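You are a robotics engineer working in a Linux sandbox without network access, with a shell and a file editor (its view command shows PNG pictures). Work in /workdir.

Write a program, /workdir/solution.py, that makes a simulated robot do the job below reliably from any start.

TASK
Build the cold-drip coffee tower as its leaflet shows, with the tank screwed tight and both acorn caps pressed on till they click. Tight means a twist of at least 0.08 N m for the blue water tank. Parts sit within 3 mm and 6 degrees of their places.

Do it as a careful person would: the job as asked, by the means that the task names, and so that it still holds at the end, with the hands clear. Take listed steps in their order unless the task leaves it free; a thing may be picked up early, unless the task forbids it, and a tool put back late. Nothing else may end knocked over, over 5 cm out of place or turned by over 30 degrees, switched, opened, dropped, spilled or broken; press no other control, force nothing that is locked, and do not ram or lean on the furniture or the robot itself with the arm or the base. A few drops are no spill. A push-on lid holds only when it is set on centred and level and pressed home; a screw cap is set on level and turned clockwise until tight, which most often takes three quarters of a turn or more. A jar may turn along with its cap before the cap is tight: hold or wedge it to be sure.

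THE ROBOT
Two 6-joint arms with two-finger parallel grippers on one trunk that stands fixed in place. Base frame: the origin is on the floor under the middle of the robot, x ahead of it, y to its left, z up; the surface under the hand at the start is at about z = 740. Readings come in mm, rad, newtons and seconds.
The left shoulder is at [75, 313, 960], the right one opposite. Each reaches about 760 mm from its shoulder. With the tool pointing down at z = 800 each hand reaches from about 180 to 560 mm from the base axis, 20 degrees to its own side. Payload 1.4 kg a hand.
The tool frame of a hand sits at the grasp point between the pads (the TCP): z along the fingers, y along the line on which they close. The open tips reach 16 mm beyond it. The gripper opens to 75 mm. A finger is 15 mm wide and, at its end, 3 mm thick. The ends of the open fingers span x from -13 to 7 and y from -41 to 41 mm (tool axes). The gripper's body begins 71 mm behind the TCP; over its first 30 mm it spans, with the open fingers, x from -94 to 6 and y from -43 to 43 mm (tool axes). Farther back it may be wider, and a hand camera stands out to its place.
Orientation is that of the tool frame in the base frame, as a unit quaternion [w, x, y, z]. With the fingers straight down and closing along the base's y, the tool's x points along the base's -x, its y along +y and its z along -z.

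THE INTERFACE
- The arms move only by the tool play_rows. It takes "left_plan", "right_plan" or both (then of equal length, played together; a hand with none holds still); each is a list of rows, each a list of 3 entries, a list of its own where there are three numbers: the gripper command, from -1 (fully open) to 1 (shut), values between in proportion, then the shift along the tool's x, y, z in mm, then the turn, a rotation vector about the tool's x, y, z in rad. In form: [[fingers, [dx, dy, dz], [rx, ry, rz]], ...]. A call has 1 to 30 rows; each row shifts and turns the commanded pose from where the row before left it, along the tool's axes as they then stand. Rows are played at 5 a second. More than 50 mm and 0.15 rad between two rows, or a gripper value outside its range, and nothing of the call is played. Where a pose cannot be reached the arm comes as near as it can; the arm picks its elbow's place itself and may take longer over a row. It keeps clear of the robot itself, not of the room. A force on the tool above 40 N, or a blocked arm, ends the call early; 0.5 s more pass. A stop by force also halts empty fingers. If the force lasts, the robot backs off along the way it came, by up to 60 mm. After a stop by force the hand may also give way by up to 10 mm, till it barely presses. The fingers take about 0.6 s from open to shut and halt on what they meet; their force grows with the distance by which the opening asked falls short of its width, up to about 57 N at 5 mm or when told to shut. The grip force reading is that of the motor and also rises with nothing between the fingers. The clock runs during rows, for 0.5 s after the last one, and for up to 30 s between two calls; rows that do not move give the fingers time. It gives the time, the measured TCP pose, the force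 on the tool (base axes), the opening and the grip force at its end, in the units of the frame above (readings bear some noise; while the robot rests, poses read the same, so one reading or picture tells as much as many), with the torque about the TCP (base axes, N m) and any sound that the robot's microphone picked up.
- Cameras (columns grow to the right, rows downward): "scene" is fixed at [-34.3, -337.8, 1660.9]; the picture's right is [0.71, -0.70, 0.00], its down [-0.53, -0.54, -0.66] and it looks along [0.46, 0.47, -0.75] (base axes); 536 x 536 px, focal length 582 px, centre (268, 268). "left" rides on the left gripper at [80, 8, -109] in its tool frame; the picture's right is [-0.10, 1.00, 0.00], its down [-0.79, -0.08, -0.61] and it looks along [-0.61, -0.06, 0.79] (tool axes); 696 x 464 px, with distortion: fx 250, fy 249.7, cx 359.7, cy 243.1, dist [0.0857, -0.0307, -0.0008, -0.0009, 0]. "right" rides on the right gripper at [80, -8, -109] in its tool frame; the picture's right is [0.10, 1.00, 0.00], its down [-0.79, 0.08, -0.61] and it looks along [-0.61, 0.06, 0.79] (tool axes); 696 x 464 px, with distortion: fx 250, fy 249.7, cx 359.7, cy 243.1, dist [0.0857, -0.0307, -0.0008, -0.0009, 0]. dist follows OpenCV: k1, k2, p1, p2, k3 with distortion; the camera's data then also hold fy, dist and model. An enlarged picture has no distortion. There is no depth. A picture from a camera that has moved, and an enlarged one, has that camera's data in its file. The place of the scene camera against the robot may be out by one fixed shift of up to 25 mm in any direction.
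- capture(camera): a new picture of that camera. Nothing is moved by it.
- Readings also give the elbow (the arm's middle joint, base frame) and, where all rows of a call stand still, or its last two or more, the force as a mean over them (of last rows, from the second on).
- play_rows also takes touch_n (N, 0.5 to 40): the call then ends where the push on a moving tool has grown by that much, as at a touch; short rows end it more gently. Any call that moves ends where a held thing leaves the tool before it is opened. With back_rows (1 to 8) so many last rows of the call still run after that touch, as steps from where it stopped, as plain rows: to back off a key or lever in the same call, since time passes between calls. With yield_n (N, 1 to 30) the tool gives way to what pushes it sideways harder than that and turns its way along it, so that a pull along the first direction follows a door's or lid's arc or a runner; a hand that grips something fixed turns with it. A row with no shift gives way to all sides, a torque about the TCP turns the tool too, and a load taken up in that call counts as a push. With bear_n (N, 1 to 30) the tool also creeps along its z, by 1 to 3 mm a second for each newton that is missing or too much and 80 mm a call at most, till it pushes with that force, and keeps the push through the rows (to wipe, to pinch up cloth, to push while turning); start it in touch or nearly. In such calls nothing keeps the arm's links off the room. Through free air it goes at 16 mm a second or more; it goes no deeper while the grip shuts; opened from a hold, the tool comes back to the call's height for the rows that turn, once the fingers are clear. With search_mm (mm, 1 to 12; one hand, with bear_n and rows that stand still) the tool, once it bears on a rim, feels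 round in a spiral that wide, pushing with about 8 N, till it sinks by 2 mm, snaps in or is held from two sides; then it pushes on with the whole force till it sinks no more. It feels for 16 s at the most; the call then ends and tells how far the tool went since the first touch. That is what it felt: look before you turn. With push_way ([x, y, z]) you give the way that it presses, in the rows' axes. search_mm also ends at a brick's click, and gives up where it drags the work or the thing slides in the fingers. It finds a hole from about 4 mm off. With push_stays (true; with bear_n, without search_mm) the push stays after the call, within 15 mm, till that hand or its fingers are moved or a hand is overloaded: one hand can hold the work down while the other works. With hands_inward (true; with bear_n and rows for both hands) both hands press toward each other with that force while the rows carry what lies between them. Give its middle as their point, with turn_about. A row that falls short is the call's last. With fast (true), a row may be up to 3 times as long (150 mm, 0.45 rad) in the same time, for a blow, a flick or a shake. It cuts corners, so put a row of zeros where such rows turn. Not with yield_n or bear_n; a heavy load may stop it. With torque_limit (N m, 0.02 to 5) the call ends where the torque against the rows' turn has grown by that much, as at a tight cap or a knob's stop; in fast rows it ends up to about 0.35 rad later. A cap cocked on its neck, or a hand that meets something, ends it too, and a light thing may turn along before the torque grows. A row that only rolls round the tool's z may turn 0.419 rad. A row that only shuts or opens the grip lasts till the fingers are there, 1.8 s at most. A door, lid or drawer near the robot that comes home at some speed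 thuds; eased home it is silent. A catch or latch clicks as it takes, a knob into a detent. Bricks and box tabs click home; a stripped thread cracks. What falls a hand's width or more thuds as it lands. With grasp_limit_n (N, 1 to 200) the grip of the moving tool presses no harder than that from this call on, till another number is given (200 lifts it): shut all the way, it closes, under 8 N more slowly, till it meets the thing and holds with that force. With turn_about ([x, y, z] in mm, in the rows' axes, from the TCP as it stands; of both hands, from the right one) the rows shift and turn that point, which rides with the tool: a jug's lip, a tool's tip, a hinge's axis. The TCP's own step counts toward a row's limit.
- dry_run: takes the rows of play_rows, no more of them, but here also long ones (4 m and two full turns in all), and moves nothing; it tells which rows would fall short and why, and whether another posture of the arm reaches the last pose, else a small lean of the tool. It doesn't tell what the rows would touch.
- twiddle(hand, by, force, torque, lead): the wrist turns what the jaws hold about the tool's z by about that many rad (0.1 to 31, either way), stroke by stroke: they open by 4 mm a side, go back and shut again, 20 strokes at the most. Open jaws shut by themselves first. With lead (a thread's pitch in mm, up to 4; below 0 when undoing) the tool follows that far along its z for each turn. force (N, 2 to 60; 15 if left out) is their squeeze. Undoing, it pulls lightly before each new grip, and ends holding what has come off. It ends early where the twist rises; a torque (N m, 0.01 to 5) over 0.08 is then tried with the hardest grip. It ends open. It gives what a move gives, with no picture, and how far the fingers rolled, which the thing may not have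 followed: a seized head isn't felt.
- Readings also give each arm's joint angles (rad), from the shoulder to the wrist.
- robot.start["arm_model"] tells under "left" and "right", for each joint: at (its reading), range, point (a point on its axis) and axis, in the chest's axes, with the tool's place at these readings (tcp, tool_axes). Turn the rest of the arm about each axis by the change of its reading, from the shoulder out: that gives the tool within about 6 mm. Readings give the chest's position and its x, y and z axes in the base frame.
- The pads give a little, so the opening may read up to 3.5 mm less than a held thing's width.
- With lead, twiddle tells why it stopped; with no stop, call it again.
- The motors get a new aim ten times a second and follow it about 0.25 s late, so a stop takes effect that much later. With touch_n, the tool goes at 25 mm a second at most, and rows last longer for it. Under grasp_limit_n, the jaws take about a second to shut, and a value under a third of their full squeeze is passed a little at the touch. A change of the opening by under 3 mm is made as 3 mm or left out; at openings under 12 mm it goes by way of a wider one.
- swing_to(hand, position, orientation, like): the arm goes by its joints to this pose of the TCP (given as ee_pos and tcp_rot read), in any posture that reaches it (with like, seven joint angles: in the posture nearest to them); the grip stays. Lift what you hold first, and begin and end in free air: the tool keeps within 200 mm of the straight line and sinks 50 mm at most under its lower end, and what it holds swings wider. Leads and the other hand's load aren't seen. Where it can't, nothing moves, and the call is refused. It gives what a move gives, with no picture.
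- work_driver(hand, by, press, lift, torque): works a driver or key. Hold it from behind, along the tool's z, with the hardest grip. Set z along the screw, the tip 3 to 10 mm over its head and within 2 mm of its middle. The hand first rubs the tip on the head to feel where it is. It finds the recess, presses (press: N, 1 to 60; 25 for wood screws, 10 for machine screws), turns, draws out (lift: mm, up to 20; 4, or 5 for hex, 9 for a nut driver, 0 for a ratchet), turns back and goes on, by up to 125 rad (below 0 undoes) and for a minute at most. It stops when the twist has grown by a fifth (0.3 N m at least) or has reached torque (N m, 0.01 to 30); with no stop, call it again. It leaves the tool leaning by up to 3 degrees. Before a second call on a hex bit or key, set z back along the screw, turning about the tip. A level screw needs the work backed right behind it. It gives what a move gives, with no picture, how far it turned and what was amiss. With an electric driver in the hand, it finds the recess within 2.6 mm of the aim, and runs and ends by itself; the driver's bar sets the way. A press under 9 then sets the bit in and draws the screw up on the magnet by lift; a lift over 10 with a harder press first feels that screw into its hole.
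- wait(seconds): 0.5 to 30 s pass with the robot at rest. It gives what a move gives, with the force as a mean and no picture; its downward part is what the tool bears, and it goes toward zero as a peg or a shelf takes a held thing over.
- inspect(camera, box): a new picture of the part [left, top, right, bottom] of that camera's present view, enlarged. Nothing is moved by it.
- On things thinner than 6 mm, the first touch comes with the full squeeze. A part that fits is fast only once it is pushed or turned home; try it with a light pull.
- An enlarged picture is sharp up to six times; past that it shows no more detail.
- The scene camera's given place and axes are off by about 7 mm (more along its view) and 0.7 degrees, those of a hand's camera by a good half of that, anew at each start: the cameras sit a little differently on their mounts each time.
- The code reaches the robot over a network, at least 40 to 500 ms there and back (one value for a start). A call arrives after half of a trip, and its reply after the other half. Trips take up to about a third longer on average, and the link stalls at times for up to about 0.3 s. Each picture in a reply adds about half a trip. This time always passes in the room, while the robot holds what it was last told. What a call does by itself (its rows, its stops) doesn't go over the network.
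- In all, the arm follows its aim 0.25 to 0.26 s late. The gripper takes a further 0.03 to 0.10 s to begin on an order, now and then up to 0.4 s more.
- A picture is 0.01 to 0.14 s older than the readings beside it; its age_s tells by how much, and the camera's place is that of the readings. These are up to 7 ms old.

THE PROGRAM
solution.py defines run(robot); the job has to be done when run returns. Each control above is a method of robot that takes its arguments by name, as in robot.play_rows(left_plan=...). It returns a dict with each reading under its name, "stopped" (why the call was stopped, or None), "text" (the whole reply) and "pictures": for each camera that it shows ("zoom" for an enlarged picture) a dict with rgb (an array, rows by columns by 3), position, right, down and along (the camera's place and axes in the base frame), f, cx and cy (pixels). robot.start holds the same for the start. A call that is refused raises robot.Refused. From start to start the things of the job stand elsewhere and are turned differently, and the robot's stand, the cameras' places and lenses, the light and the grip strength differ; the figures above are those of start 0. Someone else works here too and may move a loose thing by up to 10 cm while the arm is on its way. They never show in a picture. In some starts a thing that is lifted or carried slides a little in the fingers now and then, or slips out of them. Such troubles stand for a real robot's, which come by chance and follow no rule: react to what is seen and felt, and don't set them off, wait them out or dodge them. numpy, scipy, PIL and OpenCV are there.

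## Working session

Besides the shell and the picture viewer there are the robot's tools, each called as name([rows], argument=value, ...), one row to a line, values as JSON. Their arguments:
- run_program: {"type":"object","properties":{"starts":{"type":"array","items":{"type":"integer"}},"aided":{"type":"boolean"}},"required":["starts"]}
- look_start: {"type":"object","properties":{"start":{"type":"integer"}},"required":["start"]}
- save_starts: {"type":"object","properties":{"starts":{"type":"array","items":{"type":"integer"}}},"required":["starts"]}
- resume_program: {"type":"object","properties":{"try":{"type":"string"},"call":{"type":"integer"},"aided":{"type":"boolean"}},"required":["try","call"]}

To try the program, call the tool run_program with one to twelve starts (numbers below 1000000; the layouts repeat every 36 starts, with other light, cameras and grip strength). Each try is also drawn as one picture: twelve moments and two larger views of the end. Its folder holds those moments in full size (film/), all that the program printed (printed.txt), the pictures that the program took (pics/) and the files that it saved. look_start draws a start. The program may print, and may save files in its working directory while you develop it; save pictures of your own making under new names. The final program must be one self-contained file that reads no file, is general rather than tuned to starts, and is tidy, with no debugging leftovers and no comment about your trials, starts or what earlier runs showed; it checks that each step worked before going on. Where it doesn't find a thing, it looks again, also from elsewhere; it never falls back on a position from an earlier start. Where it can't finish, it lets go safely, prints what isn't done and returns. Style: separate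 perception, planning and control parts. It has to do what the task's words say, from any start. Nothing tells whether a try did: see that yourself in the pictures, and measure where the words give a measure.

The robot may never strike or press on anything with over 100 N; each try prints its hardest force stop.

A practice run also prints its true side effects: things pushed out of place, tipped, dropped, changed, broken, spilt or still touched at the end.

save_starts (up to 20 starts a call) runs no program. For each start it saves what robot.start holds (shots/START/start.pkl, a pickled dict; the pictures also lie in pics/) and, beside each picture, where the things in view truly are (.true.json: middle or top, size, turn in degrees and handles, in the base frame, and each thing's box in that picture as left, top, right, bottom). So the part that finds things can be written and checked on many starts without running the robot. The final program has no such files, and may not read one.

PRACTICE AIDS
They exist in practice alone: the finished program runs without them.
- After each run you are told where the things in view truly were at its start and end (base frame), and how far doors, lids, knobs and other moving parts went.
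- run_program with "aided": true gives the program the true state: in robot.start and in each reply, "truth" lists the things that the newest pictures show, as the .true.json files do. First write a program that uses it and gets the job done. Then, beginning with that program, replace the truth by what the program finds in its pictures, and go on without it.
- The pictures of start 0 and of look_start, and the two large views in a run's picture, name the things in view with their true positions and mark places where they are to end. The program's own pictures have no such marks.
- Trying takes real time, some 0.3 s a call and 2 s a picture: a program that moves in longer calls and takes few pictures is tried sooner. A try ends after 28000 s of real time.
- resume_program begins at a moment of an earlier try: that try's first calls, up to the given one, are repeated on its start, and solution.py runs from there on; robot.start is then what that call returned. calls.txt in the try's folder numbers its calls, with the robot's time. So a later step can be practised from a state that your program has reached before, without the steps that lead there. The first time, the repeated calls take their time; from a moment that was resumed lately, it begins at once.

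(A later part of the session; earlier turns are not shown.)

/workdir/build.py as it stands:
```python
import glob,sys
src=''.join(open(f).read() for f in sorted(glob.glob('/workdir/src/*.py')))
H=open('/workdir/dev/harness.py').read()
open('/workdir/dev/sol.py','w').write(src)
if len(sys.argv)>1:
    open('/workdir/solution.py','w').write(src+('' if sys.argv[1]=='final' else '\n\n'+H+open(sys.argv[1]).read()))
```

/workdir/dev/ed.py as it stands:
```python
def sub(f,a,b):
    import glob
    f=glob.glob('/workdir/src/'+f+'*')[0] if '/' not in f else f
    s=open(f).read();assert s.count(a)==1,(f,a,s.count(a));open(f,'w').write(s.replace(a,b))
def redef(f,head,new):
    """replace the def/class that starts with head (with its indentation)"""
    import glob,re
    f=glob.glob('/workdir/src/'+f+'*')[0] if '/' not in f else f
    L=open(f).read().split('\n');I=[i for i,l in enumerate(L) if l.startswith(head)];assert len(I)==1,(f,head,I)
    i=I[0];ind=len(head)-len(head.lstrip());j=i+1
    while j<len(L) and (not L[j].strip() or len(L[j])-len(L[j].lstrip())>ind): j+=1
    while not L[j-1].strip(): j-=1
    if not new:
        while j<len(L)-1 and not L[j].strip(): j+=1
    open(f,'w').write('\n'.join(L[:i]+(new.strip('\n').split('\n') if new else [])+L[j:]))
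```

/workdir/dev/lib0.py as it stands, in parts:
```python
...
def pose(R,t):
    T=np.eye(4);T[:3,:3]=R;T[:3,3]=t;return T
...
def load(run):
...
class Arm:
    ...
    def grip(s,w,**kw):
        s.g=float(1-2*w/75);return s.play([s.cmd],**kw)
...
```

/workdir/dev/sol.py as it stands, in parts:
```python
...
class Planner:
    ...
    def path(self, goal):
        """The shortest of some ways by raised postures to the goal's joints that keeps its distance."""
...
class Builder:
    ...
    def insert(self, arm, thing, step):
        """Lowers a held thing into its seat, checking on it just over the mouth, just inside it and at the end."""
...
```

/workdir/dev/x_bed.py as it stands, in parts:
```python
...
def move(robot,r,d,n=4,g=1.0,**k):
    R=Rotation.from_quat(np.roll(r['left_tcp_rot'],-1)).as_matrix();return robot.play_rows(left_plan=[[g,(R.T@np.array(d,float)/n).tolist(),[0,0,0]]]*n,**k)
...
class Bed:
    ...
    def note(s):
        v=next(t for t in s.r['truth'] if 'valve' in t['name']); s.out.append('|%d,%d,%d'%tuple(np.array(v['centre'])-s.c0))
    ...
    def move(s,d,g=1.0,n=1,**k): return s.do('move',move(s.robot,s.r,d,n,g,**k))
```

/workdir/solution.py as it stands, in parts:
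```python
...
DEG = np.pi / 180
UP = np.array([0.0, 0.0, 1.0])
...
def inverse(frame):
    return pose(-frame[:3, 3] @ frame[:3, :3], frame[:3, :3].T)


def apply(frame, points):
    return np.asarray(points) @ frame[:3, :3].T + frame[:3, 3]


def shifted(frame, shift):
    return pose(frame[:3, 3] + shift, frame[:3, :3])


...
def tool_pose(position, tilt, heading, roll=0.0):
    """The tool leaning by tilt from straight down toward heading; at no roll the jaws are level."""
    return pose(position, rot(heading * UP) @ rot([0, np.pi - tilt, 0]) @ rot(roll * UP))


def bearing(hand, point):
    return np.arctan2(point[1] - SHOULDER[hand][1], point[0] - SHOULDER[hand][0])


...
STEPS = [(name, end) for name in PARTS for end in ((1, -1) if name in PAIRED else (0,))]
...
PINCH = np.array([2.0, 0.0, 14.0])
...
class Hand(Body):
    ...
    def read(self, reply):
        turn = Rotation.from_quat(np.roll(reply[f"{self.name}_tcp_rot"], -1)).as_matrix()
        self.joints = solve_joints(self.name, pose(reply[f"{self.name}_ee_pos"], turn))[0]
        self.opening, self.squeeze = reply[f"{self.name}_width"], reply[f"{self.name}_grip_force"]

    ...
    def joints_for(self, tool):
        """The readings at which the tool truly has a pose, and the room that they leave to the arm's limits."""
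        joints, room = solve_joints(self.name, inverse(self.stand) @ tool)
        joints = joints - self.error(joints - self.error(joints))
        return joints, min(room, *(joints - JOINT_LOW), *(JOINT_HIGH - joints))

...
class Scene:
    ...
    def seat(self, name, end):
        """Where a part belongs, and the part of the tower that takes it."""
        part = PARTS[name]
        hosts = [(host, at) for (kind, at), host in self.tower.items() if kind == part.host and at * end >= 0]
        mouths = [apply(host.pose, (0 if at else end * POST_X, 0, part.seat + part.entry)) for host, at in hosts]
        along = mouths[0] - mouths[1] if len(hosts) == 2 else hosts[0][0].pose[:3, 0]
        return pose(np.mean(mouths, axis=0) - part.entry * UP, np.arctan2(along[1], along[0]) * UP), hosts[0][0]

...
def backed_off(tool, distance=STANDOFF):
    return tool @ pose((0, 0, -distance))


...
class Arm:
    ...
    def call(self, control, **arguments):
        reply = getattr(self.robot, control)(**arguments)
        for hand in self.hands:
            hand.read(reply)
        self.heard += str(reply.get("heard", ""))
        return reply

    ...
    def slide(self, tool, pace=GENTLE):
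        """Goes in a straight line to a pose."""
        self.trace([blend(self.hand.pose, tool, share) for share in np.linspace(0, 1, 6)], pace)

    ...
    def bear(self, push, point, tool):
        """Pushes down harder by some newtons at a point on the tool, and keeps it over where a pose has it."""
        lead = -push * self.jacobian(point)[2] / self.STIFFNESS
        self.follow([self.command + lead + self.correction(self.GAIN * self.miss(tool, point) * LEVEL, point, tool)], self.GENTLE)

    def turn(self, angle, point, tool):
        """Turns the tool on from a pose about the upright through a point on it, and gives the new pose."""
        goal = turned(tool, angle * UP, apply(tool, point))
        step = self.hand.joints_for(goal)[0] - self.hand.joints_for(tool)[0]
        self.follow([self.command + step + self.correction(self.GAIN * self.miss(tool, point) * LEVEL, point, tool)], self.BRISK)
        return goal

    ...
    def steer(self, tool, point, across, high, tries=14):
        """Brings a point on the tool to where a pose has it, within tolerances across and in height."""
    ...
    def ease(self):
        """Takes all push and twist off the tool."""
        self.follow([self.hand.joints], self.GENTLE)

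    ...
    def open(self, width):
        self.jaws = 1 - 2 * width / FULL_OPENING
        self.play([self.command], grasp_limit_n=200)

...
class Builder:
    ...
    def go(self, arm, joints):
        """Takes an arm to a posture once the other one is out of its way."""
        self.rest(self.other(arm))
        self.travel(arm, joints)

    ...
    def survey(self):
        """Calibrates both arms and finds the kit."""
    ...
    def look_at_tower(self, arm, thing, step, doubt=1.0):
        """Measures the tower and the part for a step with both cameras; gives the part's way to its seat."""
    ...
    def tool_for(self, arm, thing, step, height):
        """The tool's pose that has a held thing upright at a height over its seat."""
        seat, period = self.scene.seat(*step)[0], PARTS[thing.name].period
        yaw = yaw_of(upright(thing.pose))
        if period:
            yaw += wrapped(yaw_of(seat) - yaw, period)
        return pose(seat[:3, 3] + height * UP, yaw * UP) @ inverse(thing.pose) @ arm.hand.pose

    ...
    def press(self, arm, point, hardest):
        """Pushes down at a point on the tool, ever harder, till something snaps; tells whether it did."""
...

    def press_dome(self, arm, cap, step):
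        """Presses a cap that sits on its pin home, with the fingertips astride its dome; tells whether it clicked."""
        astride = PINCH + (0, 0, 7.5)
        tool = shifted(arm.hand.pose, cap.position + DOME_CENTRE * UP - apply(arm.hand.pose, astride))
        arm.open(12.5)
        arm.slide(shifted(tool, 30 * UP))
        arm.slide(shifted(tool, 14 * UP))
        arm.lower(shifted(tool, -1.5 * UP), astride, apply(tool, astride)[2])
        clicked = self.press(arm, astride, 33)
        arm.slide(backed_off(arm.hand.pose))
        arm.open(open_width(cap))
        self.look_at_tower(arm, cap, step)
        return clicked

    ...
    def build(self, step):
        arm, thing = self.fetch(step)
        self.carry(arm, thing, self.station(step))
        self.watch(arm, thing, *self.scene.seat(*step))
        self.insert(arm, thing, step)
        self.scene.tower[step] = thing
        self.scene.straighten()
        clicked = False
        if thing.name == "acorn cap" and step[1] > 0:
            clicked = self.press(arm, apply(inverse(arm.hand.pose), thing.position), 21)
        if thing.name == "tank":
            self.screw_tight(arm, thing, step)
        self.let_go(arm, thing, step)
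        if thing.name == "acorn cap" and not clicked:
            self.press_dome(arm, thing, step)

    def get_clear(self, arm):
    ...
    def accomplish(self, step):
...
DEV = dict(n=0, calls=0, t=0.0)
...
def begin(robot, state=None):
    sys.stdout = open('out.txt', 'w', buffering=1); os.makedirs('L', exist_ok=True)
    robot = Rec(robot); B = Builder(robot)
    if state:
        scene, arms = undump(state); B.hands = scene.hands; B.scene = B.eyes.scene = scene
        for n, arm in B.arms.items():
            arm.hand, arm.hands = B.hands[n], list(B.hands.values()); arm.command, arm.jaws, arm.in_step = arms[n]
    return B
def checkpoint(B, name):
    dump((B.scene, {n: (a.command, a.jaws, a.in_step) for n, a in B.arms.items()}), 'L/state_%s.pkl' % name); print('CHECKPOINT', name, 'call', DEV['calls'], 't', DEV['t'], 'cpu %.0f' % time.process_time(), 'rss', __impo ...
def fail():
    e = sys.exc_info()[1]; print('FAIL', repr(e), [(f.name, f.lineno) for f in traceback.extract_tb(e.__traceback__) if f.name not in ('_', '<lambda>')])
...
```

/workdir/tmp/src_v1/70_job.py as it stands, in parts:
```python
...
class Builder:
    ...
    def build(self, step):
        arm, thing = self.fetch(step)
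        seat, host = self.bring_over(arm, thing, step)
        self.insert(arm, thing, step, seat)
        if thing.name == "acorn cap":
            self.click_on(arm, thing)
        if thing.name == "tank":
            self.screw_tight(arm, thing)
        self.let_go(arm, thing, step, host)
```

resume_program(try="023_start17", call=808, aided=true)

```text
start 17: the program ran to its end; ended at 1328 s after 25 calls; force stops 0; side effects: none; picture: runs/047_start17/film.png
truly, at the start (base frame, mm): tower base middle [552.0, 209.0, 753.0], turned -73.0 degrees; cork pad middle [428.0, 612.0, 756.0], turned -80.0 degrees; small carafe middle [421.0, 496.0, 770.0], turned -73.0 degrees; carafe funnel middle [453.0, 409.0, 750.0], turned -67.0 degrees; two-pin post middle [671.0, 154.0, 809.0], turned -84.0 degrees; two-pin post middle [677.0, 94.0, 809.0], turned -84.0 degrees; round-hole shelf middle [602.0, 418.0, 757.0], turned -73.0 degrees; brass collar middle [428.0, 320.0, 747.0], turned -86.0 degrees; amber brew cup middle [428.0, 209.0, 770.0], turned -87.0 degrees; stemmed filter middle [412.0, 119.0, 765.0], turned -94.0 degrees; drip dish middle [427.0, 38.0, 747.0], turned -83.0 degrees; socket post middle [683.0, 34.0, 798.0], turned -84.0 degrees; socket post middle [690.0, -26.0, 798.0], turned -84.0 degrees; square-hole shelf middle [691.0, 445.0, 757.0], turned -73.0 degrees; drip valve middle [546.0, 40.0, 772.0], turned -109.0 degrees; tank lid middle [506.0, -183.0, 752.0], turned -53.0 degrees
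truly, at the end (base frame, mm): tower base middle [552.0, 209.0, 753.0], turned -73.0 degrees; cork pad middle [552.0, 208.0, 754.0], turned -104.0 degrees; small carafe middle [551.0, 208.0, 789.0], turned -110.0 degrees; carafe funnel middle [552.0, 208.0, 821.0], turned -92.0 degrees; two-pin post middle [537.0, 271.0, 813.0], turned -72.0 degrees; two-pin post middle [575.0, 149.0, 813.0], turned -83.0 degrees; round-hole shelf middle [559.0, 211.0, 855.0], turned -72.0 degrees; brass collar middle [560.0, 211.0, 861.0], turned -101.0 degrees; amber brew cup middle [561.0, 212.0, 874.0], turned -88.0 degrees; drip dish middle [564.0, 213.0, 905.0], turned -56.0 degrees; socket post middle [547.0, 274.0, 913.0], turned -83.0 degrees; socket post middle [586.0, 152.0, 913.0], turned -56.0 degrees; square-hole shelf middle [572.0, 214.0, 951.0], turned -72.0 degrees; drip valve middle [572.0, 214.0, 948.0], turned -72.0 degrees; tank lid middle [506.0, -183.0, 752.0], turned -53.0 degrees; acorn cap middle [554.0, 276.0, 966.0], turned -45.0 degrees
```

```bash
cd /workdir; cut -c1-220 runs/047_start17/out.txt | head -20
```

```text
valve [552.0, 209.0, 948.0]
   steer 5 True [-1.6  0.  -0.1] rot [0.1 0.4 0.1]
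   steer 2 True [-0.2 -0.6 -0.9] rot [ 0.1  0.3 -0. ]
CHECKPOINT valve call 18 t 1319.6 cpu 1 rss 117 15:04

 |7,1,0 g47:14/14
before t1326.1 553.6 214.3 975.3 w 27.4 g 14.9   squar:559,210,951/-72/1 drip :559,210,948/-72/1
g47 t1327.4 557.5 214.4 978.6 w 47.4 g 0.1 thud  squar:572,214,951/-72/8 drip :571,213,948/-72/8
[1.4, -0.2, 0.6] [-0.01, 0.03, -0.03]
FAIL Boom() [('run', 2077), ('grip', 2059), ('do', 2055)]
```

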